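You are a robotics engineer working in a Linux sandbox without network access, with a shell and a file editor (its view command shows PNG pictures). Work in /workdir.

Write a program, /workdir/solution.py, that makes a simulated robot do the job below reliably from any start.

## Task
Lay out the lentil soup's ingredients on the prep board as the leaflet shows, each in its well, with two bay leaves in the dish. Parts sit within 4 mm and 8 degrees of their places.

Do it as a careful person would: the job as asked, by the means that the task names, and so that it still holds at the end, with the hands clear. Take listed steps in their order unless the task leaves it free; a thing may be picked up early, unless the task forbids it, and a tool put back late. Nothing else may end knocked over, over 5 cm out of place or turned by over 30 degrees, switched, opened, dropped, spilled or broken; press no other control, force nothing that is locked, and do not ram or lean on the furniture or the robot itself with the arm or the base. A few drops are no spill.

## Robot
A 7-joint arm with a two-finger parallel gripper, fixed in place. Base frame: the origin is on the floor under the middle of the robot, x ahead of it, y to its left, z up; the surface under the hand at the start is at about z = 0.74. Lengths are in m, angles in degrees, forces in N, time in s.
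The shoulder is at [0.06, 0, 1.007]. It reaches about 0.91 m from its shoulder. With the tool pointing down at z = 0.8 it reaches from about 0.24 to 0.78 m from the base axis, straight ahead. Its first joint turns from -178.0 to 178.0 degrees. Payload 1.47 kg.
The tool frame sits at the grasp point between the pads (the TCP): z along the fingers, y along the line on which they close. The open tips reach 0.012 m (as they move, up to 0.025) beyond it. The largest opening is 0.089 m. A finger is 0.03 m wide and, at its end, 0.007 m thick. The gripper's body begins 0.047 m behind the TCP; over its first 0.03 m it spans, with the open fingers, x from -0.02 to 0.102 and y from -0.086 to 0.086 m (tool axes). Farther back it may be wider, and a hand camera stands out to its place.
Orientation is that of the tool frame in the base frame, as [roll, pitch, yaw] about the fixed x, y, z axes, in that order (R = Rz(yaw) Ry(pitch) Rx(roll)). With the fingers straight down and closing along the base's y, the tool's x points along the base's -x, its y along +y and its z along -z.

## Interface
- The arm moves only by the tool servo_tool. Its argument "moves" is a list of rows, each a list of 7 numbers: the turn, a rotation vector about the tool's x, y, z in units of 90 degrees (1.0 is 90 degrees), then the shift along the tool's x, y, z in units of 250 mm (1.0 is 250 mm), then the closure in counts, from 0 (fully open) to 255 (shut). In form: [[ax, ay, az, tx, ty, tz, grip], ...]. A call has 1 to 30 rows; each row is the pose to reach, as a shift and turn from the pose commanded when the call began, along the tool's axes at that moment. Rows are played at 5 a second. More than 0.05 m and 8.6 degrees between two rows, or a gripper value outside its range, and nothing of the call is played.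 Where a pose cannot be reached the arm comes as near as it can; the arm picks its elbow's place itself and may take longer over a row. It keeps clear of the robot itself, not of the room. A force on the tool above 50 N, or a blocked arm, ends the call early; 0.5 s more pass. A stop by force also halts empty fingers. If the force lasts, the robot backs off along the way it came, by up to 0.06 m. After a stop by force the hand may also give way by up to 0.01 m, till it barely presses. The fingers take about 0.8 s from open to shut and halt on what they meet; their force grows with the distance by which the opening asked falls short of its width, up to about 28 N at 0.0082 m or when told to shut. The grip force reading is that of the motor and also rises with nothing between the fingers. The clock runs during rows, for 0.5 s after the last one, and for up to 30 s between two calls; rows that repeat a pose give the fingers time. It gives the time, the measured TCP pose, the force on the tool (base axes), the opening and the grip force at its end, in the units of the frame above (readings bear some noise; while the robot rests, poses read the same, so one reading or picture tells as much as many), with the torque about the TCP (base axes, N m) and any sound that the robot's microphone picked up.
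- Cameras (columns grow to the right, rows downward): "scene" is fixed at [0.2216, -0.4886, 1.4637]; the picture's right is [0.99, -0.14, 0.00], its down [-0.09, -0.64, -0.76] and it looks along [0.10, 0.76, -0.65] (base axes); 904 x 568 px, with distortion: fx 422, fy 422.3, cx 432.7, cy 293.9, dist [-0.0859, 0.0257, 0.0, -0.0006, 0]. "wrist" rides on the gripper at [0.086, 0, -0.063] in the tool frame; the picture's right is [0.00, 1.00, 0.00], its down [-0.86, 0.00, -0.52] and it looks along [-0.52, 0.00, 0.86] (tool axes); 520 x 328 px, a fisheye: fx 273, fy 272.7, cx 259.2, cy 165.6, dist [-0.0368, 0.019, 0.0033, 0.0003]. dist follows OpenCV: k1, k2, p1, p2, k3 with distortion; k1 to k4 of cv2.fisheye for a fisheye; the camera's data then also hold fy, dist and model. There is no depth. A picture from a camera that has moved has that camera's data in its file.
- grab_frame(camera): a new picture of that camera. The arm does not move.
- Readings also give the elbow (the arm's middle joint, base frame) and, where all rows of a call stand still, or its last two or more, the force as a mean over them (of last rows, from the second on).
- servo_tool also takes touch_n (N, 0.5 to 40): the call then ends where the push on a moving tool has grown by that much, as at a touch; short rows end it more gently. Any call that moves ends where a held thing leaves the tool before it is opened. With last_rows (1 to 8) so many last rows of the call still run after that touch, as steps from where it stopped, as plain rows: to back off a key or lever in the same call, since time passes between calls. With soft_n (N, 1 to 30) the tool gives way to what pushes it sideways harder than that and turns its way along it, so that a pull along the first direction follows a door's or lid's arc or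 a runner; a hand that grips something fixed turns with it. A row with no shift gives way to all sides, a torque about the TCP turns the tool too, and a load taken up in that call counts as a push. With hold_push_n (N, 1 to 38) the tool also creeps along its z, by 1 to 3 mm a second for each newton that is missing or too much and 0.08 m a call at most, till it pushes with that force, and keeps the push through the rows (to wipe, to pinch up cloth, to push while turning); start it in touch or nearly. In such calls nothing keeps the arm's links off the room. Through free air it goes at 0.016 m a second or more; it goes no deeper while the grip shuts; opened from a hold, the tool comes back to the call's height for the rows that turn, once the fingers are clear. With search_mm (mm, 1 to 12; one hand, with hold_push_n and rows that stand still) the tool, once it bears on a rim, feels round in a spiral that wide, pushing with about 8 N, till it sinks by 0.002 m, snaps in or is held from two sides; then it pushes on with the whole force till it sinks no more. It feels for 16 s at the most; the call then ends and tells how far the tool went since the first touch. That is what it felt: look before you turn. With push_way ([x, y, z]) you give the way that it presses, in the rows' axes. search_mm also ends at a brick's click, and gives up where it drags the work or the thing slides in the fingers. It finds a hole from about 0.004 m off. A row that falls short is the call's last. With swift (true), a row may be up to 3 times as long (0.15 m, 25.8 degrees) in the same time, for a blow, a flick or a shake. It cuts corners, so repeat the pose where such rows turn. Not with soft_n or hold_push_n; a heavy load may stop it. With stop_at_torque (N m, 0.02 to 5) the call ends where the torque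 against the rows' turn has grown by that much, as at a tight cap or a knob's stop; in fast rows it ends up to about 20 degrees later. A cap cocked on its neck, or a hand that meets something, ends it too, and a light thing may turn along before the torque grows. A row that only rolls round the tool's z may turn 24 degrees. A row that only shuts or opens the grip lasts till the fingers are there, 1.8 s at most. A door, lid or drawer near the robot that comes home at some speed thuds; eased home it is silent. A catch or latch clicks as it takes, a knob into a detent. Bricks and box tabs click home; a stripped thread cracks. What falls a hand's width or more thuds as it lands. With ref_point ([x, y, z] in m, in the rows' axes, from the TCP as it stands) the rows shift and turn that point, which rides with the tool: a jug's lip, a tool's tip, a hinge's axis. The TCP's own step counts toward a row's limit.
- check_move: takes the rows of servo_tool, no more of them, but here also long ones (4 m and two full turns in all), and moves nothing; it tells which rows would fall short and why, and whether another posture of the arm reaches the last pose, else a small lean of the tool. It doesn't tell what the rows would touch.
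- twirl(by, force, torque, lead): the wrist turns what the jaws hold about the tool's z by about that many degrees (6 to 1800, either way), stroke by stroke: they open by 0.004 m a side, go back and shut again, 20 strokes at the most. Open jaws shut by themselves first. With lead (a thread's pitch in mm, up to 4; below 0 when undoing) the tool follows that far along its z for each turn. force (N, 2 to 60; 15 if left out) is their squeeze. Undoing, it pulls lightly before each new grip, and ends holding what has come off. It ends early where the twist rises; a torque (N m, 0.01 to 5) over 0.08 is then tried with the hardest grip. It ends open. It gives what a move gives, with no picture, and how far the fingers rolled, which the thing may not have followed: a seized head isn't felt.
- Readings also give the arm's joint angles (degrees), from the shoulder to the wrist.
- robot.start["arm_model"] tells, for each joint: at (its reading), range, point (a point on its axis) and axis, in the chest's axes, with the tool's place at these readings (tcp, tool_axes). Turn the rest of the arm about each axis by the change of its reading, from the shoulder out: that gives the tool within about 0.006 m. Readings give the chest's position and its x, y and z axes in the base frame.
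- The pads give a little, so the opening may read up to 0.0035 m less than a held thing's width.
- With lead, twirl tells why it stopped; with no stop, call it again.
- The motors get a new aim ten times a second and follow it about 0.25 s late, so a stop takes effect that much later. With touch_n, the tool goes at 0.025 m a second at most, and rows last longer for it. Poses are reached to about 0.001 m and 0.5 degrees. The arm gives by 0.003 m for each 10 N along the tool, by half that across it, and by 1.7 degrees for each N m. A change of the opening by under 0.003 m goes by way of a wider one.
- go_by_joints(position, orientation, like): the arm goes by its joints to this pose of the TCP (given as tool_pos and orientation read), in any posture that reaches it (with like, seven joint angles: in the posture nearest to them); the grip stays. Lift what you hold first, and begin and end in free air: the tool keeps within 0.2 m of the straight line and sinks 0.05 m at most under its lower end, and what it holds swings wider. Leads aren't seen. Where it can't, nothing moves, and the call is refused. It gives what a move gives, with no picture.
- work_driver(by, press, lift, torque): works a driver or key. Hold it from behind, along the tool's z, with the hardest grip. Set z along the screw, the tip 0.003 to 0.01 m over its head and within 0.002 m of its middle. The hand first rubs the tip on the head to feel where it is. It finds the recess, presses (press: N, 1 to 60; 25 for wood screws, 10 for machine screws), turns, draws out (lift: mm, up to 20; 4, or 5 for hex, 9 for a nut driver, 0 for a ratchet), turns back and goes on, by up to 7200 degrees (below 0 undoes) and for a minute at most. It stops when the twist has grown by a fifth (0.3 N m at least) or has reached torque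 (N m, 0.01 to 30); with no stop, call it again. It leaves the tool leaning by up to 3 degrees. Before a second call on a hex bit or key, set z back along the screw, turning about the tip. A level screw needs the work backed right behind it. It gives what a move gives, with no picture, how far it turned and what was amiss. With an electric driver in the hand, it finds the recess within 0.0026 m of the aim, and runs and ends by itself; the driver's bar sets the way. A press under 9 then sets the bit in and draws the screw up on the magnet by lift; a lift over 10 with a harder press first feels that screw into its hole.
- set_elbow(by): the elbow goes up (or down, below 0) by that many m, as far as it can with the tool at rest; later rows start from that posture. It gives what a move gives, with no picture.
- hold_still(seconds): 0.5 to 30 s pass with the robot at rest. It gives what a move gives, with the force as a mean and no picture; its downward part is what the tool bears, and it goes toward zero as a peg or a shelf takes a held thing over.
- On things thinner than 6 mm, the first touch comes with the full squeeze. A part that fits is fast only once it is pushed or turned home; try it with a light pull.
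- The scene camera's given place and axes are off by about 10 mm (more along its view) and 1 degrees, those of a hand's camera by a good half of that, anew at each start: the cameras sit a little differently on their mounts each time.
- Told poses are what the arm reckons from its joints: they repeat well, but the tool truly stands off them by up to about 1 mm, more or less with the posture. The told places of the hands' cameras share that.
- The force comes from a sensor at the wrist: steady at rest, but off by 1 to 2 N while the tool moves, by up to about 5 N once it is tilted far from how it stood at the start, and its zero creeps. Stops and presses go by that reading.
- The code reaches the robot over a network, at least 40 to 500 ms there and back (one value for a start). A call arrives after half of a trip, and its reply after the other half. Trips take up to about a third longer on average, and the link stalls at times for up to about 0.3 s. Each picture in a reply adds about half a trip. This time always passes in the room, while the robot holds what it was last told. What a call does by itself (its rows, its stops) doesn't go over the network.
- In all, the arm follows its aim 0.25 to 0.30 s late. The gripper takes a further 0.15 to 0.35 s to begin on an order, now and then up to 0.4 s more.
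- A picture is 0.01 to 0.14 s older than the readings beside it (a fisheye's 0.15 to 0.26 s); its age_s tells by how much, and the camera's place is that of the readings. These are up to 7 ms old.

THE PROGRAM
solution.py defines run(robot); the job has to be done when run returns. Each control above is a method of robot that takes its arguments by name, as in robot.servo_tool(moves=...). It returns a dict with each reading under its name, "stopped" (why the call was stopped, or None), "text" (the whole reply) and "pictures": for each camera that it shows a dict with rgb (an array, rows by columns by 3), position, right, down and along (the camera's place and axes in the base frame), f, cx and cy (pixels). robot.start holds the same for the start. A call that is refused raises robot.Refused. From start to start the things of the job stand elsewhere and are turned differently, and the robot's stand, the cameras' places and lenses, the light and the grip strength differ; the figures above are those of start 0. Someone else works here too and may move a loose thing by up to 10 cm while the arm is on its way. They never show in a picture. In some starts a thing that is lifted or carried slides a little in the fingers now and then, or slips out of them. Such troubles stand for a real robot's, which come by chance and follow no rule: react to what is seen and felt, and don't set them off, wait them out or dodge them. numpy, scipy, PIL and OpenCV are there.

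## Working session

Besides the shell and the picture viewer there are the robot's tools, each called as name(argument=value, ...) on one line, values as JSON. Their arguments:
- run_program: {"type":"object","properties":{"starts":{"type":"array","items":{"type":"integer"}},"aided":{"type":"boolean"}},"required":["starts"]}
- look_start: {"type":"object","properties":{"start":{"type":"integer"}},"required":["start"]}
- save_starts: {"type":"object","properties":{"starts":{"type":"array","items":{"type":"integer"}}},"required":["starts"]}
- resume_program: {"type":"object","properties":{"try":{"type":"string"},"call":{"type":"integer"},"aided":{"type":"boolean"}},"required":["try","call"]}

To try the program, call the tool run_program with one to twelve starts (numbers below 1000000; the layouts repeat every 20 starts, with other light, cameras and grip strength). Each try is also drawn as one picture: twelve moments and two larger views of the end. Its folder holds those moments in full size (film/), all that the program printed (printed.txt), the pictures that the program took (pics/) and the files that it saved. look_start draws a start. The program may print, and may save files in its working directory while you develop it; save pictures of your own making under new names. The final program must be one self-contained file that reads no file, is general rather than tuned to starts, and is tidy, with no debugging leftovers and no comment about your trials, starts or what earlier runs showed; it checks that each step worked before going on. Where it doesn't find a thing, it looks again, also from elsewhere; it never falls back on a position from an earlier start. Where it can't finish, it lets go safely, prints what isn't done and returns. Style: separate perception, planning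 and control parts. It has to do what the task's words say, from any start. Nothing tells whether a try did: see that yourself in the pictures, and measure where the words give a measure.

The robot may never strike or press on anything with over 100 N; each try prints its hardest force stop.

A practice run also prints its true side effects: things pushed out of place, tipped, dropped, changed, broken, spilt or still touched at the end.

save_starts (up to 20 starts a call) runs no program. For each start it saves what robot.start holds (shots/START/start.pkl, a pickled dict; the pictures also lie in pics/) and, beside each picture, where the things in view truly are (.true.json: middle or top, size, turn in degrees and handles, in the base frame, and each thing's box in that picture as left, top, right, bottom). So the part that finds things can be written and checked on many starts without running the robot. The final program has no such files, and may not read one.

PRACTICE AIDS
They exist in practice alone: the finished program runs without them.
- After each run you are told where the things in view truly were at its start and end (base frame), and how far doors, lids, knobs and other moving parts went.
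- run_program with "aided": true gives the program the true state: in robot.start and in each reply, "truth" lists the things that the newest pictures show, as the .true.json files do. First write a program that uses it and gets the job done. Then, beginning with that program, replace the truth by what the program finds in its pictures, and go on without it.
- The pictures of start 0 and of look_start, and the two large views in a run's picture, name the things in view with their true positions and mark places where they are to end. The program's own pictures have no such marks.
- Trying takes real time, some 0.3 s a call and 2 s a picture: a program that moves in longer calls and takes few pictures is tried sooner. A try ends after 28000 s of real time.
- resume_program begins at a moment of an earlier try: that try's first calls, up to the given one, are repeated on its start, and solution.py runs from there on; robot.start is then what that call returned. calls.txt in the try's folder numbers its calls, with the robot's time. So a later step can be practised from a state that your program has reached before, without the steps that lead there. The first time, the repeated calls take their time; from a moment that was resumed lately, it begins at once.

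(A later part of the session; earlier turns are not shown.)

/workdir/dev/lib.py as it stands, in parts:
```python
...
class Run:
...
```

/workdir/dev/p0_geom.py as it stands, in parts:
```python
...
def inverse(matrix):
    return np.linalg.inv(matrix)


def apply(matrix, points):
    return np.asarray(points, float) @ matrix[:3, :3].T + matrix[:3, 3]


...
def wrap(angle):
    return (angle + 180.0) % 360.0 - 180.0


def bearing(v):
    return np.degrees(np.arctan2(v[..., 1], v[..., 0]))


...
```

run_program(starts=[40,41,42,43,44,45,46,47,48,49,50,51], aided=true)

```text
start 40: the program ran to its end; ended at 840 s after 317 calls; force stops 0; side effects: none; picture: runs/019_start40/film.png
truly, at the start (base frame, m): prep board middle [0.528, 0.222, 0.762], turned -45.0 degrees; sausage link middle [0.199, 0.452, 0.766], turned 41.0 degrees; squash quarter middle [0.415, 0.491, 0.772], turned -37.0 degrees; baby potato middle [0.218, 0.374, 0.772], turned 25.0 degrees; baby potato middle [0.293, 0.334, 0.772], turned 60.0 degrees; pearl onion middle [0.323, 0.568, 0.778], turned -25.0 degrees; salad tomato middle [0.323, 0.434, 0.774], turned -45.0 degrees; lentil jar middle [0.786, 0.119, 0.795], turned -45.0 degrees; oregano tin middle [0.829, -0.036, 0.771], turned -45.0 degrees; cumin tin middle [0.712, 0.059, 0.771], turned -45.0 degrees; coriander tin middle [0.853, 0.059, 0.771], turned -45.0 degrees; herb dish middle [0.643, -0.034, 0.766], turned -45.0 degrees; fresh bay leaf middle [0.708, -0.121, 0.787], turned -50.0 degrees; fresh bay leaf middle [0.736, -0.149, 0.787], turned -50.0 degrees; slate board middle [0.528, 0.222, 0.759], turned -45.0 degrees
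truly, at the end (base frame, m): prep board middle [0.528, 0.222, 0.762], turned -45.0 degrees; sausage link middle [0.402, 0.236, 0.774], turned -45.0 degrees; squash quarter middle [0.489, 0.144, 0.78], turned -44.0 degrees; baby potato middle [0.538, 0.221, 0.78], turned -46.0 degrees; baby potato middle [0.594, 0.178, 0.78], turned -47.0 degrees; pearl onion middle [0.433, 0.318, 0.786], turned -25.0 degrees; salad tomato middle [0.484, 0.266, 0.782], turned -45.0 degrees; lentil jar middle [0.491, 0.375, 0.803], turned -43.0 degrees; oregano tin middle [0.551, 0.315, 0.779], turned -43.0 degrees; cumin tin middle [0.604, 0.262, 0.779], turned -47.0 degrees; coriander tin middle [0.657, 0.21, 0.779], turned -46.0 degrees; herb dish middle [0.568, 0.082, 0.774], turned -45.0 degrees; fresh bay leaf middle [0.577, 0.09, 0.766], turned -44.0 degrees; fresh bay leaf middle [0.56, 0.075, 0.766], turned -43.0 degrees; slate board middle [0.528, 0.222, 0.759], turned -45.0 degrees; recipe leaflet middle [0.759, 0.435, 0.873], turned -45.0 degrees
All parts are in their places.

start 41: the program ran to its end; ended at 1281 s after 491 calls; force stops 0; side effects: none; picture: runs/019_start41/film.png
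truly, at the start (base frame, m): prep board middle [0.528, 0.222, 0.762], turned -45.0 degrees; sausage link middle [0.199, 0.452, 0.766], turned 41.0 degrees; squash quarter middle [0.415, 0.491, 0.772], turned -37.0 degrees; baby potato middle [0.219, 0.374, 0.772], turned 25.0 degrees; baby potato middle [0.293, 0.334, 0.772], turned 60.0 degrees; pearl onion middle [0.323, 0.568, 0.778], turned -25.0 degrees; salad tomato middle [0.323, 0.434, 0.774], turned -45.0 degrees; lentil jar middle [0.786, 0.119, 0.795], turned -45.0 degrees; oregano tin middle [0.829, -0.036, 0.771], turned -45.0 degrees; cumin tin middle [0.712, 0.059, 0.771], turned -45.0 degrees; coriander tin middle [0.853, 0.059, 0.771], turned -45.0 degrees; herb dish middle [0.643, -0.034, 0.766], turned -45.0 degrees; fresh bay leaf middle [0.708, -0.121, 0.787], turned -50.0 degrees; fresh bay leaf middle [0.736, -0.15, 0.787], turned -50.0 degrees; slate board middle [0.528, 0.222, 0.759], turned -45.0 degrees; recipe leaflet middle [0.72, 0.458, 0.873], turned -44.0 degrees
truly, at the end (base frame, m): prep board middle [0.528, 0.222, 0.762], turned -45.0 degrees; sausage link middle [0.403, 0.233, 0.774], turned -50.0 degrees; squash quarter middle [0.489, 0.146, 0.78], turned -44.0 degrees; baby potato middle [0.539, 0.221, 0.78], turned -45.0 degrees; baby potato middle [0.595, 0.178, 0.78], turned -46.0 degrees; pearl onion middle [0.433, 0.318, 0.786], turned -67.0 degrees; salad tomato middle [0.484, 0.266, 0.782], turned -45.0 degrees; lentil jar middle [0.491, 0.375, 0.803], turned -48.0 degrees; oregano tin middle [0.55, 0.316, 0.779], turned -44.0 degrees; cumin tin middle [0.604, 0.262, 0.779], turned -45.0 degrees; coriander tin middle [0.657, 0.21, 0.779], turned -45.0 degrees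; herb dish middle [0.568, 0.082, 0.774], turned -44.0 degrees; fresh bay leaf middle [0.576, 0.091, 0.766], turned -43.0 degrees; fresh bay leaf middle [0.68, 0.344, 0.742], turned -36.0 degrees; slate board middle [0.528, 0.222, 0.759], turned -45.0 degrees; recipe leaflet middle [0.72, 0.458, 0.873], turned -44.0 degrees
Not done: second leaf: it isn't found

start 42: the program ran to its end; ended at 749 s after 309 calls; force stops 0; side effects: none; picture: runs/019_start42/film.png
truly, at the start (base frame, m): prep board middle [0.539, 0.221, 0.762], turned -44.0 degrees; sausage link middle [0.207, 0.446, 0.766], turned 42.0 degrees; squash quarter middle [0.422, 0.488, 0.772], turned -36.0 degrees; baby potato middle [0.227, 0.368, 0.772], turned 26.0 degrees; baby potato middle [0.302, 0.329, 0.772], turned 61.0 degrees; pearl onion middle [0.329, 0.564, 0.778], turned -24.0 degrees; salad tomato middle [0.331, 0.43, 0.774], turned -44.0 degrees; lentil jar middle [0.799, 0.122, 0.795], turned -44.0 degrees; oregano tin middle [0.843, -0.033, 0.771], turned -44.0 degrees; cumin tin middle [0.725, 0.061, 0.771], turned -44.0 degrees; coriander tin middle [0.867, 0.063, 0.771], turned -44.0 degrees; herb dish middle [0.657, -0.034, 0.766], turned -44.0 degrees; fresh bay leaf middle [0.724, -0.12, 0.787], turned -49.0 degrees; fresh bay leaf middle [0.752, -0.148, 0.787], turned -49.0 degrees; slate board middle [0.539, 0.221, 0.759], turned -44.0 degrees; paprika tin middle [0.786, 0.015, 0.771], turned -44.0 degrees
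truly, at the end (base frame, m): prep board middle [0.539, 0.221, 0.762], turned -44.0 degrees; sausage link middle [0.412, 0.233, 0.774], turned -44.0 degrees; squash quarter middle [0.5, 0.144, 0.78], turned -44.0 degrees; baby potato middle [0.549, 0.219, 0.78], turned -45.0 degrees; baby potato middle [0.606, 0.178, 0.78], turned -47.0 degrees; pearl onion middle [0.442, 0.314, 0.786], turned -24.0 degrees; salad tomato middle [0.495, 0.264, 0.782], turned -45.0 degrees; lentil jar middle [0.5, 0.374, 0.803], turned -45.0 degrees; oregano tin middle [0.561, 0.315, 0.779], turned -44.0 degrees; cumin tin middle [0.615, 0.262, 0.779], turned -45.0 degrees; coriander tin middle [0.668, 0.209, 0.779], turned -44.0 degrees; herb dish middle [0.582, 0.082, 0.774], turned -45.0 degrees; fresh bay leaf middle [0.589, 0.09, 0.766], turned -44.0 degrees; fresh bay leaf middle [0.573, 0.074, 0.766], turned -42.0 degrees; slate board middle [0.539, 0.221, 0.759], turned -44.0 degrees; recipe leaflet middle [0.757, 0.436, 0.873], turned -45.0 degrees
All parts are in their places.

start 43: the program ran to its end; ended at 880 s after 344 calls; force stops 0; side effects: none; picture: runs/019_start43/film.png
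truly, at the start (base frame, m): prep board middle [0.528, 0.222, 0.762], turned -45.0 degrees; sausage link middle [0.199, 0.452, 0.766], turned 41.0 degrees; squash quarter middle [0.415, 0.491, 0.772], turned -37.0 degrees; baby potato middle [0.219, 0.374, 0.772], turned 25.0 degrees; baby potato middle [0.293, 0.334, 0.772], turned 60.0 degrees; pearl onion middle [0.323, 0.568, 0.778], turned -25.0 degrees; salad tomato middle [0.323, 0.434, 0.774], turned -45.0 degrees; lentil jar middle [0.786, 0.119, 0.795], turned -45.0 degrees; oregano tin middle [0.829, -0.036, 0.771], turned -45.0 degrees; cumin tin middle [0.712, 0.059, 0.771], turned -45.0 degrees; coriander tin middle [0.853, 0.059, 0.771], turned -45.0 degrees; herb dish middle [0.643, -0.034, 0.766], turned -45.0 degrees; fresh bay leaf middle [0.708, -0.121, 0.787], turned -50.0 degrees; fresh bay leaf middle [0.736, -0.15, 0.787], turned -50.0 degrees
truly, at the end (base frame, m): prep board middle [0.528, 0.222, 0.762], turned -45.0 degrees; sausage link middle [0.401, 0.235, 0.774], turned -44.0 degrees; squash quarter middle [0.489, 0.144, 0.78], turned -44.0 degrees; baby potato middle [0.539, 0.22, 0.78], turned -46.0 degrees; baby potato middle [0.594, 0.178, 0.78], turned -46.0 degrees; pearl onion middle [0.433, 0.317, 0.786], turned -25.0 degrees; salad tomato middle [0.485, 0.266, 0.782], turned -45.0 degrees; lentil jar middle [0.491, 0.376, 0.803], turned -45.0 degrees; oregano tin middle [0.55, 0.315, 0.779], turned -44.0 degrees; cumin tin middle [0.604, 0.262, 0.779], turned -45.0 degrees; coriander tin middle [0.657, 0.209, 0.779], turned -45.0 degrees; herb dish middle [0.569, 0.082, 0.774], turned -45.0 degrees; fresh bay leaf middle [0.577, 0.091, 0.766], turned -45.0 degrees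; fresh bay leaf middle [0.562, 0.074, 0.766], turned -45.0 degrees; slate board middle [0.528, 0.222, 0.759], turned -45.0 degrees; recipe leaflet middle [0.706, 0.481, 0.873], turned -44.0 degrees
All parts are in their places.

start 44: the program ran to its end; ended at 735 s after 298 calls; force stops 0; side effects: none; picture: runs/019_start44/film.png
truly, at the start (base frame, m): prep board middle [0.528, 0.222, 0.762], turned -45.0 degrees; sausage link middle [0.199, 0.452, 0.766], turned 41.0 degrees; squash quarter middle [0.415, 0.491, 0.772], turned -37.0 degrees; baby potato middle [0.219, 0.374, 0.772], turned 25.0 degrees; baby potato middle [0.293, 0.334, 0.772], turned 60.0 degrees; pearl onion middle [0.323, 0.568, 0.778], turned -25.0 degrees; salad tomato middle [0.323, 0.434, 0.774], turned -45.0 degrees; lentil jar middle [0.786, 0.119, 0.795], turned -45.0 degrees; oregano tin middle [0.829, -0.036, 0.771], turned -45.0 degrees; cumin tin middle [0.712, 0.059, 0.771], turned -45.0 degrees; coriander tin middle [0.853, 0.059, 0.771], turned -45.0 degrees; herb dish middle [0.643, -0.034, 0.766], turned -45.0 degrees; fresh bay leaf middle [0.708, -0.121, 0.787], turned -50.0 degrees; fresh bay leaf middle [0.736, -0.15, 0.787], turned -50.0 degrees; slate board middle [0.528, 0.222, 0.759], turned -45.0 degrees
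truly, at the end (base frame, m): prep board middle [0.528, 0.222, 0.762], turned -45.0 degrees; sausage link middle [0.401, 0.236, 0.774], turned -45.0 degrees; squash quarter middle [0.489, 0.145, 0.78], turned -45.0 degrees; baby potato middle [0.538, 0.221, 0.78], turned -46.0 degrees; baby potato middle [0.595, 0.178, 0.78], turned -48.0 degrees; pearl onion middle [0.433, 0.317, 0.786], turned -25.0 degrees; salad tomato middle [0.484, 0.266, 0.782], turned -45.0 degrees; lentil jar middle [0.49, 0.375, 0.803], turned -49.0 degrees; oregano tin middle [0.551, 0.315, 0.779], turned -44.0 degrees; cumin tin middle [0.604, 0.262, 0.779], turned -45.0 degrees; coriander tin middle [0.657, 0.209, 0.779], turned -45.0 degrees; herb dish middle [0.568, 0.082, 0.774], turned -45.0 degrees; fresh bay leaf middle [0.576, 0.091, 0.766], turned -43.0 degrees; fresh bay leaf middle [0.561, 0.075, 0.766], turned -43.0 degrees; slate board middle [0.528, 0.222, 0.759], turned -45.0 degrees; recipe leaflet middle [0.753, 0.425, 0.873], turned -46.0 degrees
All parts are in their places.

start 45: the program ran to its end; ended at 786 s after 308 calls; force stops 0; side effects: none; picture: runs/019_start45/film.png
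truly, at the start (base frame, m): prep board middle [0.532, 0.224, 0.762], turned -45.0 degrees; sausage link middle [0.204, 0.455, 0.766], turned 41.0 degrees; squash quarter middle [0.42, 0.493, 0.772], turned -37.0 degrees; baby potato middle [0.223, 0.377, 0.772], turned 25.0 degrees; baby potato middle [0.298, 0.337, 0.772], turned 60.0 degrees; pearl onion middle [0.328, 0.571, 0.778], turned -25.0 degrees; salad tomato middle [0.328, 0.437, 0.774], turned -45.0 degrees; lentil jar middle [0.79, 0.121, 0.795], turned -45.0 degrees; oregano tin middle [0.833, -0.034, 0.771], turned -45.0 degrees; cumin tin middle [0.716, 0.061, 0.771], turned -45.0 degrees; coriander tin middle [0.857, 0.061, 0.771], turned -45.0 degrees; herb dish middle [0.647, -0.032, 0.766], turned -45.0 degrees; fresh bay leaf middle [0.712, -0.119, 0.787], turned -50.0 degrees; fresh bay leaf middle [0.74, -0.147, 0.787], turned -50.0 degrees
truly, at the end (base frame, m): prep board middle [0.532, 0.224, 0.762], turned -45.0 degrees; sausage link middle [0.406, 0.238, 0.774], turned -45.0 degrees; squash quarter middle [0.493, 0.147, 0.78], turned -45.0 degrees; baby potato middle [0.543, 0.223, 0.78], turned -44.0 degrees; baby potato middle [0.599, 0.18, 0.78], turned -47.0 degrees; pearl onion middle [0.438, 0.32, 0.786], turned -25.0 degrees; salad tomato middle [0.489, 0.268, 0.782], turned -45.0 degrees; lentil jar middle [0.495, 0.378, 0.803], turned -45.0 degrees; oregano tin middle [0.554, 0.318, 0.779], turned -44.0 degrees; cumin tin middle [0.608, 0.264, 0.779], turned -47.0 degrees; coriander tin middle [0.661, 0.211, 0.779], turned -44.0 degrees; herb dish middle [0.573, 0.085, 0.774], turned -44.0 degrees; fresh bay leaf middle [0.58, 0.092, 0.766], turned -45.0 degrees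; fresh bay leaf middle [0.563, 0.077, 0.766], turned -45.0 degrees; slate board middle [0.532, 0.224, 0.759], turned -45.0 degrees; recipe leaflet middle [0.754, 0.437, 0.873], turned -43.0 degrees
All parts are in their places.

start 46: the program ran to its end; ended at 1207 s after 473 calls; force stops 0; side effects: none; picture: runs/019_start46/film.png
truly, at the start (base frame, m): prep board middle [0.528, 0.222, 0.762], turned -45.0 degrees; sausage link middle [0.199, 0.452, 0.766], turned 41.0 degrees; squash quarter middle [0.415, 0.491, 0.772], turned -37.0 degrees; baby potato middle [0.219, 0.374, 0.772], turned 25.0 degrees; baby potato middle [0.293, 0.334, 0.772], turned 60.0 degrees; pearl onion middle [0.323, 0.568, 0.778], turned -25.0 degrees; salad tomato middle [0.323, 0.434, 0.774], turned -45.0 degrees; lentil jar middle [0.786, 0.119, 0.795], turned -45.0 degrees; oregano tin middle [0.829, -0.036, 0.771], turned -45.0 degrees; cumin tin middle [0.712, 0.059, 0.771], turned -45.0 degrees; coriander tin middle [0.853, 0.059, 0.771], turned -45.0 degrees; herb dish middle [0.643, -0.034, 0.766], turned -45.0 degrees; fresh bay leaf middle [0.708, -0.121, 0.787], turned -50.0 degrees; fresh bay leaf middle [0.736, -0.15, 0.787], turned -50.0 degrees; slate board middle [0.528, 0.222, 0.759], turned -45.0 degrees
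truly, at the end (base frame, m): prep board middle [0.528, 0.222, 0.762], turned -45.0 degrees; sausage link middle [0.402, 0.235, 0.774], turned -50.0 degrees; squash quarter middle [0.488, 0.145, 0.78], turned -44.0 degrees; baby potato middle [0.539, 0.22, 0.78], turned -46.0 degrees; baby potato middle [0.595, 0.178, 0.78], turned -47.0 degrees; pearl onion middle [0.433, 0.317, 0.786], turned -25.0 degrees; salad tomato middle [0.484, 0.266, 0.782], turned -45.0 degrees; lentil jar middle [0.492, 0.376, 0.803], turned -45.0 degrees; oregano tin middle [0.551, 0.315, 0.779], turned -45.0 degrees; cumin tin middle [0.604, 0.262, 0.779], turned -46.0 degrees; coriander tin middle [0.657, 0.208, 0.779], turned -45.0 degrees; herb dish middle [0.568, 0.082, 0.774], turned -45.0 degrees; fresh bay leaf middle [0.576, 0.089, 0.766], turned -44.0 degrees; fresh bay leaf middle [0.613, 0.61, 0.742], turned -143.0 degrees; slate board middle [0.528, 0.222, 0.759], turned -45.0 degrees; recipe leaflet middle [0.789, 0.393, 0.873], turned -46.0 degrees
Not done: second leaf: it isn't found

start 47: the program ran to its end; ended at 696 s after 290 calls; force stops 0; side effects: none; picture: runs/019_start47/film.png
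truly, at the start (base frame, m): prep board middle [0.536, 0.229, 0.762], turned -45.0 degrees; sausage link middle [0.206, 0.456, 0.766], turned 41.0 degrees; squash quarter middle [0.421, 0.496, 0.772], turned -37.0 degrees; baby potato middle [0.226, 0.378, 0.772], turned 25.0 degrees; baby potato middle [0.3, 0.339, 0.772], turned 60.0 degrees; pearl onion middle [0.328, 0.573, 0.778], turned -25.0 degrees; salad tomato middle [0.33, 0.439, 0.774], turned -45.0 degrees; lentil jar middle [0.795, 0.128, 0.795], turned -45.0 degrees; oregano tin middle [0.839, -0.027, 0.771], turned -45.0 degrees; cumin tin middle [0.722, 0.067, 0.771], turned -45.0 degrees; coriander tin middle [0.863, 0.069, 0.771], turned -45.0 degrees; herb dish middle [0.653, -0.026, 0.766], turned -45.0 degrees; fresh bay leaf middle [0.719, -0.113, 0.787], turned -50.0 degrees; fresh bay leaf middle [0.748, -0.141, 0.787], turned -49.0 degrees; slate board middle [0.536, 0.229, 0.759], turned -45.0 degrees
truly, at the end (base frame, m): prep board middle [0.537, 0.229, 0.762], turned -45.0 degrees; sausage link middle [0.409, 0.241, 0.774], turned -44.0 degrees; squash quarter middle [0.498, 0.152, 0.78], turned -44.0 degrees; baby potato middle [0.546, 0.227, 0.78], turned -44.0 degrees; baby potato middle [0.604, 0.185, 0.78], turned -46.0 degrees; pearl onion middle [0.44, 0.324, 0.786], turned -24.0 degrees; salad tomato middle [0.492, 0.272, 0.782], turned -44.0 degrees; lentil jar middle [0.498, 0.382, 0.803], turned -46.0 degrees; oregano tin middle [0.558, 0.322, 0.779], turned -44.0 degrees; cumin tin middle [0.613, 0.269, 0.779], turned -46.0 degrees; coriander tin middle [0.666, 0.217, 0.779], turned -44.0 degrees; herb dish middle [0.578, 0.089, 0.774], turned -45.0 degrees;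 fresh bay leaf middle [0.586, 0.095, 0.766], turned -43.0 degrees; fresh bay leaf middle [0.57, 0.08, 0.766], turned -43.0 degrees; slate board middle [0.536, 0.229, 0.759], turned -45.0 degrees; recipe leaflet middle [0.746, 0.441, 0.873], turned -44.0 degrees
All parts are in their places.

start 48: the program did not end by itself; ended at 31 s after 12 calls; force stops 0; side effects: none; picture: runs/019_start48/film.png
truly, at the start (base frame, m): prep board middle [0.528, 0.222, 0.762], turned -45.0 degrees; sausage link middle [0.199, 0.452, 0.766], turned 41.0 degrees; squash quarter middle [0.415, 0.491, 0.772], turned -37.0 degrees; baby potato middle [0.218, 0.374, 0.772], turned 25.0 degrees; baby potato middle [0.293, 0.334, 0.772], turned 60.0 degrees; pearl onion middle [0.323, 0.568, 0.778], turned -25.0 degrees; salad tomato middle [0.323, 0.434, 0.774], turned -45.0 degrees; lentil jar middle [0.786, 0.119, 0.795], turned -45.0 degrees; oregano tin middle [0.829, -0.036, 0.771], turned -45.0 degrees; cumin tin middle [0.712, 0.059, 0.771], turned -45.0 degrees; coriander tin middle [0.853, 0.059, 0.771], turned -45.0 degrees; herb dish middle [0.643, -0.034, 0.766], turned -45.0 degrees; fresh bay leaf middle [0.708, -0.121, 0.787], turned -50.0 degrees; fresh bay leaf middle [0.736, -0.149, 0.787], turned -50.0 degrees; slate board middle [0.528, 0.222, 0.759], turned -45.0 degrees; recipe leaflet middle [0.759, 0.409, 0.873], turned -45.0 degrees
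truly, at the end (base frame, m): prep board middle [0.528, 0.222, 0.762], turned -45.0 degrees; sausage link middle [0.199, 0.452, 0.766], turned 41.0 degrees; squash quarter middle [0.415, 0.491, 0.772], turned -37.0 degrees; baby potato middle [0.218, 0.374, 0.772], turned 25.0 degrees; baby potato middle [0.293, 0.334, 0.772], turned 60.0 degrees; pearl onion middle [0.323, 0.568, 0.778], turned -25.0 degrees; salad tomato middle [0.323, 0.434, 0.774], turned -45.0 degrees; lentil jar middle [0.786, 0.119, 0.795], turned -45.0 degrees; oregano tin middle [0.829, -0.036, 0.771], turned -45.0 degrees; cumin tin middle [0.712, 0.059, 0.771], turned -45.0 degrees; coriander tin middle [0.853, 0.059, 0.771], turned -45.0 degrees; herb dish middle [0.643, -0.034, 0.766], turned -45.0 degrees; fresh bay leaf middle [0.708, -0.121, 0.787], turned -50.0 degrees; fresh bay leaf middle [0.736, -0.149, 0.787], turned -50.0 degrees; slate board middle [0.528, 0.222, 0.759], turned -45.0 degrees

start 49: the program did not end by itself; ended at 64 s after 18 calls; force stops 0; side effects: none; picture: runs/019_start49/film.png
truly, at the start (base frame, m): prep board middle [0.528, 0.222, 0.762], turned -45.0 degrees; sausage link middle [0.199, 0.452, 0.766], turned 41.0 degrees; squash quarter middle [0.415, 0.491, 0.772], turned -37.0 degrees; baby potato middle [0.219, 0.374, 0.772], turned 25.0 degrees; baby potato middle [0.293, 0.334, 0.772], turned 60.0 degrees; pearl onion middle [0.323, 0.568, 0.778], turned -25.0 degrees; salad tomato middle [0.323, 0.434, 0.774], turned -45.0 degrees; lentil jar middle [0.786, 0.119, 0.795], turned -45.0 degrees; oregano tin middle [0.829, -0.036, 0.771], turned -45.0 degrees; cumin tin middle [0.712, 0.059, 0.771],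 turned -45.0 degrees; coriander tin middle [0.853, 0.059, 0.771], turned -45.0 degrees; herb dish middle [0.643, -0.034, 0.766], turned -45.0 degrees; fresh bay leaf middle [0.708, -0.121, 0.787], turned -50.0 degrees; fresh bay leaf middle [0.736, -0.15, 0.787], turned -50.0 degrees
truly, at the end (base frame, m): prep board middle [0.528, 0.222, 0.762], turned -45.0 degrees; sausage link middle [0.199, 0.452, 0.766], turned 41.0 degrees; squash quarter middle [0.415, 0.491, 0.772], turned -37.0 degrees; baby potato middle [0.219, 0.374, 0.772], turned 25.0 degrees; baby potato middle [0.293, 0.334, 0.772], turned 60.0 degrees; pearl onion middle [0.323, 0.568, 0.778], turned -25.0 degrees; salad tomato middle [0.323, 0.434, 0.774], turned -45.0 degrees; lentil jar middle [0.786, 0.119, 0.795], turned -45.0 degrees; oregano tin middle [0.829, -0.036, 0.771], turned -45.0 degrees; cumin tin middle [0.712, 0.059, 0.771], turned -45.0 degrees; coriander tin middle [0.853, 0.059, 0.771], turned -45.0 degrees; herb dish middle [0.643, -0.034, 0.766], turned -45.0 degrees; fresh bay leaf middle [0.708, -0.121, 0.787], turned -50.0 degrees; fresh bay leaf middle [0.736, -0.15, 0.787], turned -50.0 degrees; paprika tin middle [0.772, 0.013, 0.771], turned -45.0 degrees; slate board middle [0.528, 0.222, 0.759], turned -45.0 degrees

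start 50: the program ran to its end; ended at 720 s after 305 calls; force stops 0; side effects: none; picture: runs/019_start50/film.png
truly, at the start (base frame, m): prep board middle [0.538, 0.221, 0.762], turned -45.0 degrees; sausage link middle [0.208, 0.449, 0.766], turned 41.0 degrees; squash quarter middle [0.424, 0.489, 0.772], turned -37.0 degrees; baby potato middle [0.228, 0.371, 0.772], turned 25.0 degrees; baby potato middle [0.303, 0.332, 0.772], turned 60.0 degrees; pearl onion middle [0.331, 0.566, 0.778], turned -25.0 degrees; salad tomato middle [0.332, 0.432, 0.774], turned -45.0 degrees; lentil jar middle [0.797, 0.119, 0.795], turned -45.0 degrees; oregano tin middle [0.84, -0.036, 0.771], turned -45.0 degrees; cumin tin middle [0.723, 0.059, 0.771], turned -45.0 degrees; coriander tin middle [0.864, 0.06, 0.771], turned -45.0 degrees; herb dish middle [0.654, -0.035, 0.766], turned -45.0 degrees; fresh bay leaf middle [0.72, -0.121, 0.787], turned -50.0 degrees; fresh bay leaf middle [0.748, -0.15, 0.787], turned -49.0 degrees; slate board middle [0.538, 0.221, 0.759], turned -45.0 degrees; paprika tin middle [0.783, 0.013, 0.771], turned -45.0 degrees
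truly, at the end (base frame, m): prep board middle [0.538, 0.221, 0.762], turned -45.0 degrees; sausage link middle [0.412, 0.233, 0.774], turned -45.0 degrees; squash quarter middle [0.499, 0.144, 0.78], turned -44.0 degrees; baby potato middle [0.548, 0.22, 0.78], turned -45.0 degrees; baby potato middle [0.606, 0.178, 0.78], turned -47.0 degrees; pearl onion middle [0.443, 0.316, 0.786], turned -25.0 degrees; salad tomato middle [0.495, 0.265, 0.782], turned -45.0 degrees; lentil jar middle [0.501, 0.374, 0.803], turned -45.0 degrees; oregano tin middle [0.56, 0.314, 0.779], turned -45.0 degrees; cumin tin middle [0.615, 0.261, 0.779], turned -45.0 degrees; coriander tin middle [0.667, 0.209, 0.779], turned -45.0 degrees; herb dish middle [0.579, 0.081, 0.774], turned -43.0 degrees; fresh bay leaf middle [0.585, 0.089, 0.766], turned -43.0 degrees; fresh bay leaf middle [0.572, 0.073, 0.766], turned -43.0 degrees; slate board middle [0.538, 0.221, 0.759], turned -45.0 degrees; recipe leaflet middle [0.768, 0.42, 0.873], turned -47.0 degrees
All parts are in their places.

start 51: the program ran to its end; ended at 1257 s after 480 calls; force stops 0; side effects: prep leaf on the floor; picture: runs/019_start51/film.png
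truly, at the start (base frame, m): prep board middle [0.528, 0.222, 0.762], turned -45.0 degrees; sausage link middle [0.199, 0.452, 0.766], turned 41.0 degrees; squash quarter middle [0.415, 0.491, 0.772], turned -37.0 degrees; baby potato middle [0.219, 0.374, 0.772], turned 25.0 degrees; baby potato middle [0.293, 0.334, 0.772], turned 60.0 degrees; pearl onion middle [0.323, 0.568, 0.778], turned -25.0 degrees; salad tomato middle [0.323, 0.434, 0.774], turned -45.0 degrees; lentil jar middle [0.786, 0.119, 0.795], turned -45.0 degrees; oregano tin middle [0.829, -0.036, 0.771], turned -45.0 degrees; cumin tin middle [0.712, 0.059, 0.771], turned -45.0 degrees; coriander tin middle [0.853, 0.059, 0.771], turned -45.0 degrees; herb dish middle [0.643, -0.034, 0.766], turned -45.0 degrees; fresh bay leaf middle [0.708, -0.121, 0.787], turned -50.0 degrees; fresh bay leaf middle [0.736, -0.15, 0.787], turned -50.0 degrees; slate board middle [0.528, 0.222, 0.759], turned -45.0 degrees
truly, at the end (base frame, m): prep board middle [0.528, 0.222, 0.762], turned -45.0 degrees; sausage link middle [0.403, 0.233, 0.774], turned -50.0 degrees; squash quarter middle [0.488, 0.146, 0.78], turned -45.0 degrees; baby potato middle [0.539, 0.22, 0.78], turned -45.0 degrees; baby potato middle [0.595, 0.177, 0.78], turned -46.0 degrees; pearl onion middle [0.433, 0.316, 0.786], turned -25.0 degrees; salad tomato middle [0.484, 0.265, 0.782], turned -45.0 degrees; lentil jar middle [0.492, 0.376, 0.803], turned -26.0 degrees; oregano tin middle [0.551, 0.315, 0.779], turned -46.0 degrees; cumin tin middle [0.604, 0.262, 0.779], turned -47.0 degrees; coriander tin middle [0.657, 0.209, 0.779], turned -45.0 degrees; herb dish middle [0.568, 0.082, 0.774], turned -44.0 degrees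; fresh bay leaf middle [0.577, 0.09, 0.766], turned -46.0 degrees; slate board middle [0.528, 0.222, 0.759], turned -45.0 degrees; recipe leaflet middle [0.705, 0.471, 0.873], turned -47.0 degrees; paprika tin middle [0.772, 0.013, 0.771], turned -45.0 degrees
Not done: second leaf: it isn't found
```

```bash
cd /workdir/dev; for s in 48 49; do ls ../runs/019_start$s; cat ../runs/019_start$s/printed.txt; tail -n 4 ../runs/019_start$s/log.txt | cut -c1-200;  tail -n 3 ../runs/019_start$s/calls.txt; done; python3 summ.py 019 2>&1 | cut -c1-700
```

```text
calls.txt
film
film.png
log.txt
pics
printed.txt
solution.py
  18.9 board [0.5283 0.2217 0.7715] -44.67 cam [-1.06  2.6  14.35  1.13 -0.14 -0.85] [66.967285 64.92969  61.1875  ] True
  30.3     search #4 paprika [0.62, 0.06, 0.06] (319.6 23.3 -1.5 y-0 t0) 
  30.3     search #4 rack [0.61, 0.24, 0.22] (387.9 -116.9 -7.2 y179 t0) 
  30.3     search #4 jar [0.74, 0.16, 0.14] (254.9 108.1 22.3 y-0 t0) TRUE(255.6 108.1 23.2 y-0 t0)
10 24.1 s grab_frame
11 30.3 s servo_tool
12 30.7 s grab_frame
calls.txt
film
film.png
log.txt
pics
printed.txt
solution.py
  59.0     rack #6 first leaf (368.6 -117.2 13.8 y-12 t78)TRUE(369.4 -116.9 14.1 y-5 t78)
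  59.0     rack #6 second leaf (408.8 -117.3 13.7 y-12 t78)TRUE(409.7 -117.8 14.1 y-5 t78)
  59.0 == jar
  59.0     plan lean 16/16 roll 37/8 tip 45.6 spare 0.043 target (-135.0 82.0 31.0 y0 t0)
16 59.1 s grab_frame
17 63.5 s servo_tool
18 63.6 s grab_frame
019_start40 838.9 worst 1.4 2 [] | regrips {'squash': 2} | squash:carry  17: the held thing left the tool
019_start41 1281.0 worst 21.9 11 ['sausage 3.5mm y-5 t11', 'second leaf 21.9mm y2 t3'] | regrips {'onion': 2} | second leaf:take the grip is wrong; second leaf:find it isn't found x4
019_start42 748.6 worst 1.8 3 [] | regrips {'squash': 2} | 
019_start43 879.7 worst 2.2 2 [] | regrips {'second potato': 2} | 
019_start44 734.8 worst 1.3 4 [] | regrips {} | 
019_start45 785.3 worst 1.4 2 [] | regrips {} | 
019_start46 1206.3 worst 21.5 6 ['sausage 2.1mm y-5 t6', 'second leaf 21.5mm y1 t3'] | regrips {} | second leaf:take the grip is wrong; second leaf:find it isn't found x4
019_start47 696.3 worst 2.6 2 [] | regrips {} | 
019_start48 30.3 worst 0.0 0 ["FileNotFoundError(2, 'No such file or directory')"] | regrips {} | 
019_start49 59.0 worst 0.0 0 ["FileNotFoundError(2, 'No such file or directory')"] | regrips {} | 
019_start50 719.8 worst 2.9 3 ['first leaf 2.9mm y1 t3'] | regrips {} | 
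019_start51 1256.3 worst 21.9 19 ['jar 2.1mm y19 t0', 'sausage 3.6mm y-5 t7', 'second leaf 21.9mm y-1 t3'] | regrips {} | second leaf:take the grip is wrong; second leaf:find it isn't found x4
```

```bash
cd /workdir && for s in 41 46 51; do echo S$s; grep -m1 -A16 "== second leaf" runs/019_start$s/log.txt | cut -c1-200; done
```

```text
S41
 684.2 == second leaf
 696.3     examine #71 rack [0.72, 0.72, 0.71] (384.5 -116.7 -7.7 y180 t1) 
 696.3     rack #71 second leaf (409.3 -116.8 13.5 y-11 t77)TRUE(409.4 -117.7 15.3 y-6 t77)
 696.3     local board (-0.9 -1.2 0.3 y-0 t0)
 696.3     sits False [285.2   1.8  77.5]
 696.3     plan lean 8/45 roll 57/37 tip 0.6 spare 0.051 target (123.0 -81.0 15.2 y-0 t45)
 701.1     plan lean 8/45 roll 57/37 tip 0.6 spare 0.051 target (123.0 -81.0 15.2 y-0 t45)
 707.7     feel short 0.5 F [0.3, 0.1, -0.1] w 0.0316
 709.6     grip 0.0 -> 0.0 22.7 N
 709.6 TROUBLE in take the grip is wrong
 712.2     grip 10.0 -> 10.0 0.0 N
 723.0     examine #74 rack [0.8, 0.79, 0.79] (384.6 -116.8 -7.6 y180 t1) 
 723.0     rack #74 second leaf NO
 723.0     search #74 second leaf [0.65, 0.62, 0.53] (396.0 -255.6 -31.4 y70 t0) TRUE(419.9 -155.2 77.3 y73 t93)
 733.8     examine #76 second leaf [0.0, 0.0, 0.0] NO (401.9 -244.8 -31.3 y70 t0) TRUE(434.5 -221.0 29.3 y165 t93)
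 741.6     examine #78 second leaf [0.0, 0.0, 0.0] NO (397.0 -251.7 -34.3 y-101 t7) TRUE(420.8 -299.4 28.2 y58 t93)
 753.1     search #80 second leaf [0.57, 0.49, 0.13] (424.2 -61.7 -19.4 y-66 t0) TRUE(126.1 -59.4 -5.8 y2 t3)
S46
 684.9 == second leaf
 696.6     examine #71 rack [0.76, 0.75, 0.75] (386.0 -113.8 -7.9 y180 t0) 
 696.6     rack #71 second leaf (410.4 -113.8 13.7 y-12 t77)TRUE(409.9 -114.3 14.3 y-6 t77)
 696.6     local board (0.5 1.3 -0.0 y0 t0)
 696.6     sits False [286.    2.2  77.2]
 696.6     plan lean 8/45 roll 56/37 tip 0.6 spare 0.051 target (123.0 -81.0 15.2 y-0 t45)
 701.3     plan lean 8/45 roll 56/37 tip 0.6 spare 0.051 target (123.0 -81.0 15.2 y-0 t45)
 705.0     feel short 0.7 F [0.2, -0.7, 0.6] w 0.0317
 707.9     grip 0.0 -> 0.0 21.6 N
 707.9 TROUBLE in take the grip is wrong
 709.6     grip 10.0 -> 9.9 0.2 N
 719.9     examine #74 rack [0.88, 0.87, 0.86] (386.3 -113.6 -7.9 y180 t1) 
 719.9     rack #74 second leaf NO
 719.9     search #74 second leaf [0.42, 0.4, 0.38] (404.1 -244.8 -31.4 y79 t0) TRUE(420.7 -151.7 76.3 y77 t93)
 730.5     examine #76 second leaf [0.01, 0.0, 0.0] NO (397.2 -253.0 -41.0 y140 t29) TRUE(353.3 -256.7 28.5 y-45 t93)
 740.1     examine #78 second leaf [0.0, 0.0, 0.0] NO (498.6 -88.3 -31.8 y164 t0) TRUE(526.8 -151.3 24.3 y-170 t93)
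 751.7     search #80 second leaf [0.49, 0.43, 0.3] (424.5 -57.8 -19.4 y-66 t0) TRUE(127.5 -59.8 -6.7 y1 t3)
S51
 688.6 == second leaf
 700.6     examine #71 rack [0.75, 0.74, 0.75] (384.5 -116.6 -8.7 y180 t0) 
 700.6     rack #71 second leaf (409.1 -116.5 12.8 y-12 t78)TRUE(408.8 -116.7 14.4 y-6 t77)
 700.6     local board (0.4 -1.6 -0.1 y0 t0)
 700.6     sits False [285.    2.   77.7]
 700.6     plan lean 8/45 roll 57/37 tip 0.6 spare 0.053 target (123.0 -81.0 15.2 y0 t45)
 705.4     plan lean 8/45 roll 57/37 tip 0.6 spare 0.053 target (123.0 -81.0 15.2 y0 t45)
 708.9     feel short 0.6 F [1.0, 0.9, 0.3] w 0.0315
 710.5     grip 0.0 -> 0.0 23.0 N
 710.5 TROUBLE in take the grip is wrong
 712.7     grip 10.0 -> 10.1 0.1 N
 723.1     examine #74 rack [0.84, 0.83, 0.83] (384.6 -116.6 -8.2 y180 t1) 
 723.1     rack #74 second leaf NO
 723.1     search #74 second leaf [0.49, 0.48, 0.45] (514.6 -106.4 -31.4 y164 t0) TRUE(421.4 -153.5 77.4 y110 t93)
 733.2     examine #76 second leaf [0.0, 0.0, 0.0] NO (499.2 -112.2 -43.4 y158 t27) TRUE(536.9 -78.2 40.3 y-153 t108)
 742.5     examine #78 second leaf [0.01, 0.0, 0.0] NO (404.2 -256.8 -38.7 y-122 t17) TRUE(420.2 -297.0 28.4 y82 t93)
 753.6     search #80 second leaf [0.53, 0.51, 0.51] (421.0 -59.3 -19.4 y116 t0) TRUE(126.8 -58.4 -6.2 y-1 t3)
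```

```bash
free -m; cat /sys/fs/cgroup/memory.max /sys/fs/cgroup/memory.peak 2>/dev/null; cat /sys/fs/cgroup/memory.events 2>/dev/null; dmesg 2>/dev/null | tail -5; df -h /workdir /tmp | cat; du -sh /workdir/runs; cd /workdir; ls -la --time-style=full-iso runs/019_start48/log.txt runs/019_start49/log.txt runs/019_start48/solution.py runs/019_start47/solution.py runs/019_start40/solution.py; ls -la --time-style=full-iso runs/019_start48/pics | tail -4;  ls -la --time-style=full-iso runs/019_start49/pics | tail -4; ls -la --time-style=full-iso runs/019_start50/pics | sed -n '4,22p'
```

```text
               total        used        free      shared  buff/cache   available
Mem:            3984         360        3142          13         715        3624
Swap:              0           0           0
Filesystem      Size  Used Avail Use% Mounted on
/dev/vda        252G  5.8G   76G   8% /
/dev/vda        252G  5.8G   76G   8% /
4.3G	/workdir/runs
-rw-r--r-- 1 agent agent 95764 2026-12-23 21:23:00.822293904 +0000 runs/019_start40/solution.py
-rw-r--r-- 1 agent agent 95764 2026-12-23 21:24:10.500860142 +0000 runs/019_start47/solution.py
-rw-r--r-- 1 agent agent   499 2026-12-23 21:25:19.708159584 +0000 runs/019_start48/log.txt
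-rw-r--r-- 1 agent agent 95764 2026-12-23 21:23:43.038084149 +0000 runs/019_start48/solution.py
-rw-r--r-- 1 agent agent  1898 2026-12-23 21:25:40.812160474 +0000 runs/019_start49/log.txt
-rw-r--r-- 1 agent agent    273 1970-01-01 00:00:00.000000000 +0000 013_wrist.json
-rw-r--r-- 1 agent agent 213050 1970-01-01 00:00:00.000000000 +0000 013_wrist.png
-rw-r--r-- 1 agent agent    272 1970-01-01 00:00:00.000000000 +0000 017_wrist.json
-rw-r--r-- 1 agent agent 207199 1970-01-01 00:00:00.000000000 +0000 017_wrist.png
-rw-r--r-- 1 agent agent    279 1970-01-01 00:00:00.000000000 +0000 021_wrist.json
-rw-r--r-- 1 agent agent 235205 1970-01-01 00:00:00.000000000 +0000 021_wrist.png
-rw-r--r-- 1 agent agent    277 1970-01-01 00:00:00.000000000 +0000 024_wrist.json
-rw-r--r-- 1 agent agent 226914 1970-01-01 00:00:00.000000000 +0000 024_wrist.png
-rw-r--r-- 1 agent agent    274 1970-01-01 00:00:00.000000000 +0000 000_scene.json
-rw-r--r-- 1 agent agent 744983 1970-01-01 00:00:00.000000000 +0000 000_scene.png
-rw-r--r-- 1 agent agent    268 1970-01-01 00:00:00.000000000 +0000 000_wrist.json
-rw-r--r-- 1 agent agent 274272 1970-01-01 00:00:00.000000000 +0000 000_wrist.png
-rw-r--r-- 1 agent agent    274 1970-01-01 00:00:00.000000000 +0000 001_scene.json
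-rw-r--r-- 1 agent agent 745290 1970-01-01 00:00:00.000000000 +0000 001_scene.png
-rw-r--r-- 1 agent agent    271 1970-01-01 00:00:00.000000000 +0000 005_wrist.json
-rw-r--r-- 1 agent agent 264344 1970-01-01 00:00:00.000000000 +0000 005_wrist.png
-rw-r--r-- 1 agent agent    274 1970-01-01 00:00:00.000000000 +0000 008_wrist.json
-rw-r--r-- 1 agent agent 274916 1970-01-01 00:00:00.000000000 +0000 008_wrist.png
-rw-r--r-- 1 agent agent    275 1970-01-01 00:00:00.000000000 +0000 010_wrist.json
-rw-r--r-- 1 agent agent 266373 1970-01-01 00:00:00.000000000 +0000 010_wrist.png
-rw-r--r-- 1 agent agent    275 1970-01-01 00:00:00.000000000 +0000 013_wrist.json
-rw-r--r-- 1 agent agent 263356 1970-01-01 00:00:00.000000000 +0000 013_wrist.png
-rw-r--r-- 1 agent agent    273 1970-01-01 00:00:00.000000000 +0000 016_wrist.json
-rw-r--r-- 1 agent agent 258449 1970-01-01 00:00:00.000000000 +0000 016_wrist.png
-rw-r--r-- 1 agent agent    275 1970-01-01 00:00:00.000000000 +0000 019_wrist.json
-rw-r--r-- 1 agent agent 255550 1970-01-01 00:00:00.000000000 +0000 019_wrist.png
-rw-r--r-- 1 agent agent    278 1970-01-01 00:00:00.000000000 +0000 021_wrist.json
```

```bash
cd /workdir && for s in 41 46 51 44; do echo S$s; grep -m1 -A18 "== sausage" runs/019_start$s/log.txt | cut -c1-170 | grep -v "plan\|local"; head -2 runs/019_start$s/log.txt; done; grep -h "grip 0.0" runs/019_start4[0-7]/log.txt | awk '{printf "%s/%s ", $5,$6} END {print ""}'
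```

```text
S41
 529.2 == sausage
 537.2     follow #52 sausage 0.73 (-396.1 -68.8 -6.1 y86 t0) TRUE(-395.8 -68.8 -6.0 y86 t0)
 542.6     feel short 0.6 F [0.2, 0.3, 0.3] w 0.0484
 542.6     inhand #53 q0.59 [ 0.  -0.1 -0.1] [-0.  0.  0.] (-395.6 -68.7 -5.8 y86 t0) TRUE(-395.8 -68.8 -6.0 y86 t0)
 545.1     grip 25.2 -> 27.2 7.1 N
 560.1     inhand #54 q0.60 [-0.5 -0.3  1.2] [ 0. -0. -0.] (-100.0 -80.3 25.7 y-0 t0) TRUE(-99.6 -80.5 27.1 y-0 t1)
 567.0     feel short 1.5 F [0.7, 0.3, 0.0] w 0.0272
 568.7     grip 29.2 -> 29.1 0.1 N
 578.6     examine #56 sausage [0.83, 0.82, 0.82] (-100.5 -79.1 1.8 y0 t0) TRUE(-99.6 -79.0 2.1 y-0 t0)
 589.1     roll 0.0 (-100.3 -79.1 1.6 y0 t0) TRUE(-99.6 -79.0 2.1 y-0 t0)
 589.1     sits True [1.2 0.3 0. ]
 589.1   done
 589.1 == dish
 593.3     follow #59 dish 0.89 (261.2 -100.7 -5.4 y-0 t0) TRUE(261.7 -100.9 -5.8 y-0 t0)
   0.0     SWING from [41.1, -12.8, -3.2, 116.0, -0.8, 76.8, -141.9]
   6.9     swung [25.6, -7.8, -3.7, 139.1, 27.3, 21.2, -43.4]
S46
 530.5 == sausage
 538.2     follow #52 sausage 0.64 (-394.7 -72.2 -6.7 y86 t1) TRUE(-395.7 -72.2 -6.4 y86 t0)
 544.7     feel short 0.7 F [-0.1, -0.4, 0.3] w 0.0483
 544.7     inhand #53 q0.62 [-0.1 -0.1 -0.9] [-0. -0.  0.] (-394.8 -71.9 -6.4 y86 t1) TRUE(-395.7 -72.2 -6.4 y86 t0)
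 546.5     grip 25.2 -> 27.5 4.5 N
 561.5     inhand #54 q0.76 [ 0.2  0.2 -0.1] [-0.  0. -0.] (-99.3 -79.8 27.8 y0 t0) TRUE(-99.4 -80.0 28.5 y0 t1)
 568.1     feel short 1.7 F [0.1, -0.3, -0.3] w 0.0275
 569.9     grip 29.5 -> 29.1 0.1 N
 580.0     examine #56 sausage [0.81, 0.8, 0.8] (-99.3 -80.8 1.5 y-0 t0) TRUE(-99.4 -81.4 1.5 y0 t0)
 590.4     roll 0.0 (-99.5 -80.6 1.8 y-0 t0) TRUE(-99.4 -81.4 1.5 y0 t0)
 590.4     sits True [0.7 0.4 0.1]
 590.4   done
 590.4 == dish
 594.5     follow #59 dish 0.93 (263.0 -99.7 -5.0 y0 t0) TRUE(262.0 -98.8 -6.7 y0 t0)
   0.0     SWING from [51.0, 3.3, 0.7, 93.6, 0.0, 83.0, -128.3]
   6.3     swung [23.5, -14.2, -0.8, 144.8, 29.9, 23.5, -48.2]
S51
 529.9 == sausage
 538.0     follow #52 sausage 0.67 (-395.9 -68.8 -5.8 y86 t0) TRUE(-396.5 -68.0 -5.5 y86 t0)
 542.1     feel short 1.2 F [0.3, 0.5, 0.3] w 0.0481
 543.5     inhand #53 q0.60 [ 0.3  0.2 -0.3] [-0. -0.  0.] (-395.8 -68.8 -5.7 y87 t0) TRUE(-396.5 -68.0 -5.5 y86 t0)
 545.8     grip 25.2 -> 27.6 5.8 N
 560.8     inhand #54 q0.63 [0.4 0.3 0.6] [-0. -0.  0.] (-99.3 -81.2 27.7 y-0 t0) TRUE(-98.1 -80.3 29.1 y-1 t0)
 568.9     feel short 1.3 F [0.3, 0.3, 0.9] w 0.0276
 570.4     grip 29.6 -> 31.9 0.1 N
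 580.2     examine #56 sausage [0.78, 0.78, 0.78] (-99.6 -79.5 1.9 y0 t0) TRUE(-99.5 -78.9 2.1 y-0 t0)
 590.4     roll 0.0 (-99.4 -79.4 1.8 y0 t0) TRUE(-99.5 -78.9 2.1 y-0 t0)
 590.4     sits True [1.  0.4 0.1]
 590.4   done
 590.4 == dish
 595.9     follow #59 dish 0.78 (261.3 -101.5 -5.8 y0 t1) TRUE(261.0 -99.9 -6.4 y-0 t0)
   0.0     SWING from [63.0, -26.8, 0.4, 137.2, 0.2, 69.6, -116.7]
   6.4     swung [22.9, -11.6, -0.7, 142.4, 31.4, 23.2, -49.8]
S44
 506.4 == sausage
 514.1     follow #52 sausage 0.63 (-394.7 -68.3 -7.1 y86 t1) TRUE(-395.9 -67.8 -6.4 y86 t0)
 521.8     feel short 0.2 F [0.4, -0.3, -0.2] w 0.0489
 521.8     inhand #53 q0.62 [-0.2 -0.1 -0.4] [ 0. -0. -0.] (-394.9 -68.3 -6.8 y86 t1) TRUE(-395.9 -67.8 -6.4 y86 t0)
 523.7     grip 25.2 -> 27.2 6.6 N
 538.5     inhand #54 q0.60 [-0.7 -0.3 -0.1] [-0. -0. -0.] (-100.7 -80.4 27.4 y0 t0) TRUE(-100.4 -80.3 27.4 y-0 t1)
 545.2     feel short 1.3 F [0.5, -0.3, 0.3] w 0.0272
 546.8     grip 29.2 -> 29.3 0.1 N
 557.0     examine #56 sausage [0.8, 0.81, 0.8] (-100.5 -79.3 1.5 y1 t0) TRUE(-100.4 -78.9 1.4 y-0 t0)
 567.2     roll 0.0 (-100.5 -79.2 1.7 y1 t0) TRUE(-100.4 -78.9 1.4 y-0 t0)
 567.2     sits True [1.1 0.6 0. ]
 567.2   done
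 567.2 == dish
 572.6     follow #59 dish 0.82 (261.2 -101.4 -5.2 y0 t0) TRUE(261.6 -100.3 -6.8 y-0 t0)
   0.0     SWING from [71.6, -32.6, -37.2, 120.8, -19.0, 86.4, -139.7]
   6.3     swung [20.4, -12.5, -0.6, 143.0, 33.0, 24.5, -53.6]
56.1/24.4 39.9/24.8 39.6/25.0 39.6/25.0 5.9/24.4 2.0/20.8 2.0/21.0 54.5/27.3 40.0/28.1 39.6/27.6 39.6/27.5 6.0/26.9 2.0/24.3 0.0/22.7 55.1/28.2 39.5/27.8 39.9/27.7 39.5/27.4 6.1/27.6 1.9/24.5 1.9/24.1 54.9/28.0 40.0/27.9 40.0/27.9 39.6/28.1 6.0/27.5 2.0/24.2 2.0/23.9 56.0/27.9 40.0/27.2 40.0/27.9 39.6/28.3 6.0/27.7 2.0/24.3 2.0/23.7 55.5/20.6 39.5/20.8 39.5/21.1 39.5/21.2 6.1/20.7 1.9/17.2 1.9/16.8 56.0/26.2 39.7/27.0 39.7/26.8 39.7/26.4 6.1/26.6 1.9/23.6 0.0/21.6 55.3/28.0 39.5/28.3 39.5/27.5 39.5/27.9 5.9/27.2 2.1/24.2 2.1/23.6 
```

```bash
cd /workdir/dev && cat > t25.py <<'EOF'
from lib import *
for n in sys.argv[1:]:
    r=Run(n);last={}
    for i,p in enumerate(r.pics):
        for t in p['truth']:
            if t['name'] in ('sausage link','lentil jar','prep board') and p['clock']>585:
                k=t['name'];v=np.r_[apply(inverse(r.board),t['centre'])*1000,wrap(t['yaw']-bearing(r.board[:3,0])),t['tilt']]
                if k not in last or np.abs(v-last[k]).max()>1.9: print(n,i,p['clock'],p['tag'],p['cur'],k,np.round(v,1),'tool',np.round(apply(inverse(r.board),p['tool'][:3,3])*1000))
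                last[k]=v
EOF
python3 t25.py 019_start41 019_start46 019_start51; grep -h "stop:\|heard\|SHORT" ../runs/019_start41/log.txt | tail -8 | cut -c1-200
```

```text
019_start41 58 589.1 sits sausage prep board [-0.3 -0.2 -9.8 -0.2  0. ] tool [ -75. -124.   89.]
019_start41 58 589.1 sits sausage sausage link [-99.6 -79.    2.1  -0.2   0. ] tool [ -75. -124.   89.]
019_start41 58 589.1 sits sausage lentil jar [-135.8   82.3   31.1    1.8    0. ] tool [ -75. -124.   89.]
019_start41 84 778.7 find second leaf sausage link [-96.7 -80.5   2.1  -5.2  11. ] tool [-206.  -61.   64.]
019_start41 121 1015.3 find second leaf lentil jar [-134.3   82.3   31.1   -3.2    0. ] tool [458.  24.  67.]
019_start46 58 590.4 sits sausage prep board [ -0.8  -0.3 -10.7   0.3   0. ] tool [ -74. -125.   88.]
019_start46 58 590.4 sits sausage sausage link [-99.4 -81.4   1.5   0.3   0. ] tool [ -74. -125.   88.]
019_start46 58 590.4 sits sausage lentil jar [-136.2   81.8   30.3    0.3    0. ] tool [ -74. -125.   88.]
019_start46 84 776.4 find second leaf sausage link [-99.4 -80.    1.5   0.3   6. ] tool [-205.  -55.   63.]
019_start46 111 941.0 find second leaf sausage link [-98.7 -80.7   1.5  -4.7   6. ] tool [-204.  -72.   64.]
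019_start51 58 590.4 sits sausage prep board [ -1.    0.7 -10.   -0.2   0. ] tool [ -74. -124.   88.]
019_start51 58 590.4 sits sausage sausage link [-99.5 -78.9   2.1  -0.2   0. ] tool [ -74. -124.   88.]
019_start51 58 590.4 sits sausage lentil jar [-134.3   83.9   31.1    0.8    0. ] tool [ -74. -124.   88.]
019_start51 107 912.7 find second leaf sausage link [-97.4 -79.6   2.1  -5.2   7. ] tool [-210.  -77.   63.]
019_start51 112 942.4 find second leaf lentil jar [-135.7   82.5   31.1   13.8    0. ] tool [-179.  143.   64.]
019_start51 123 1029.4 find second leaf lentil jar [-135.    84.6   31.1   18.8    0. ] tool [481. -16.  41.]
```

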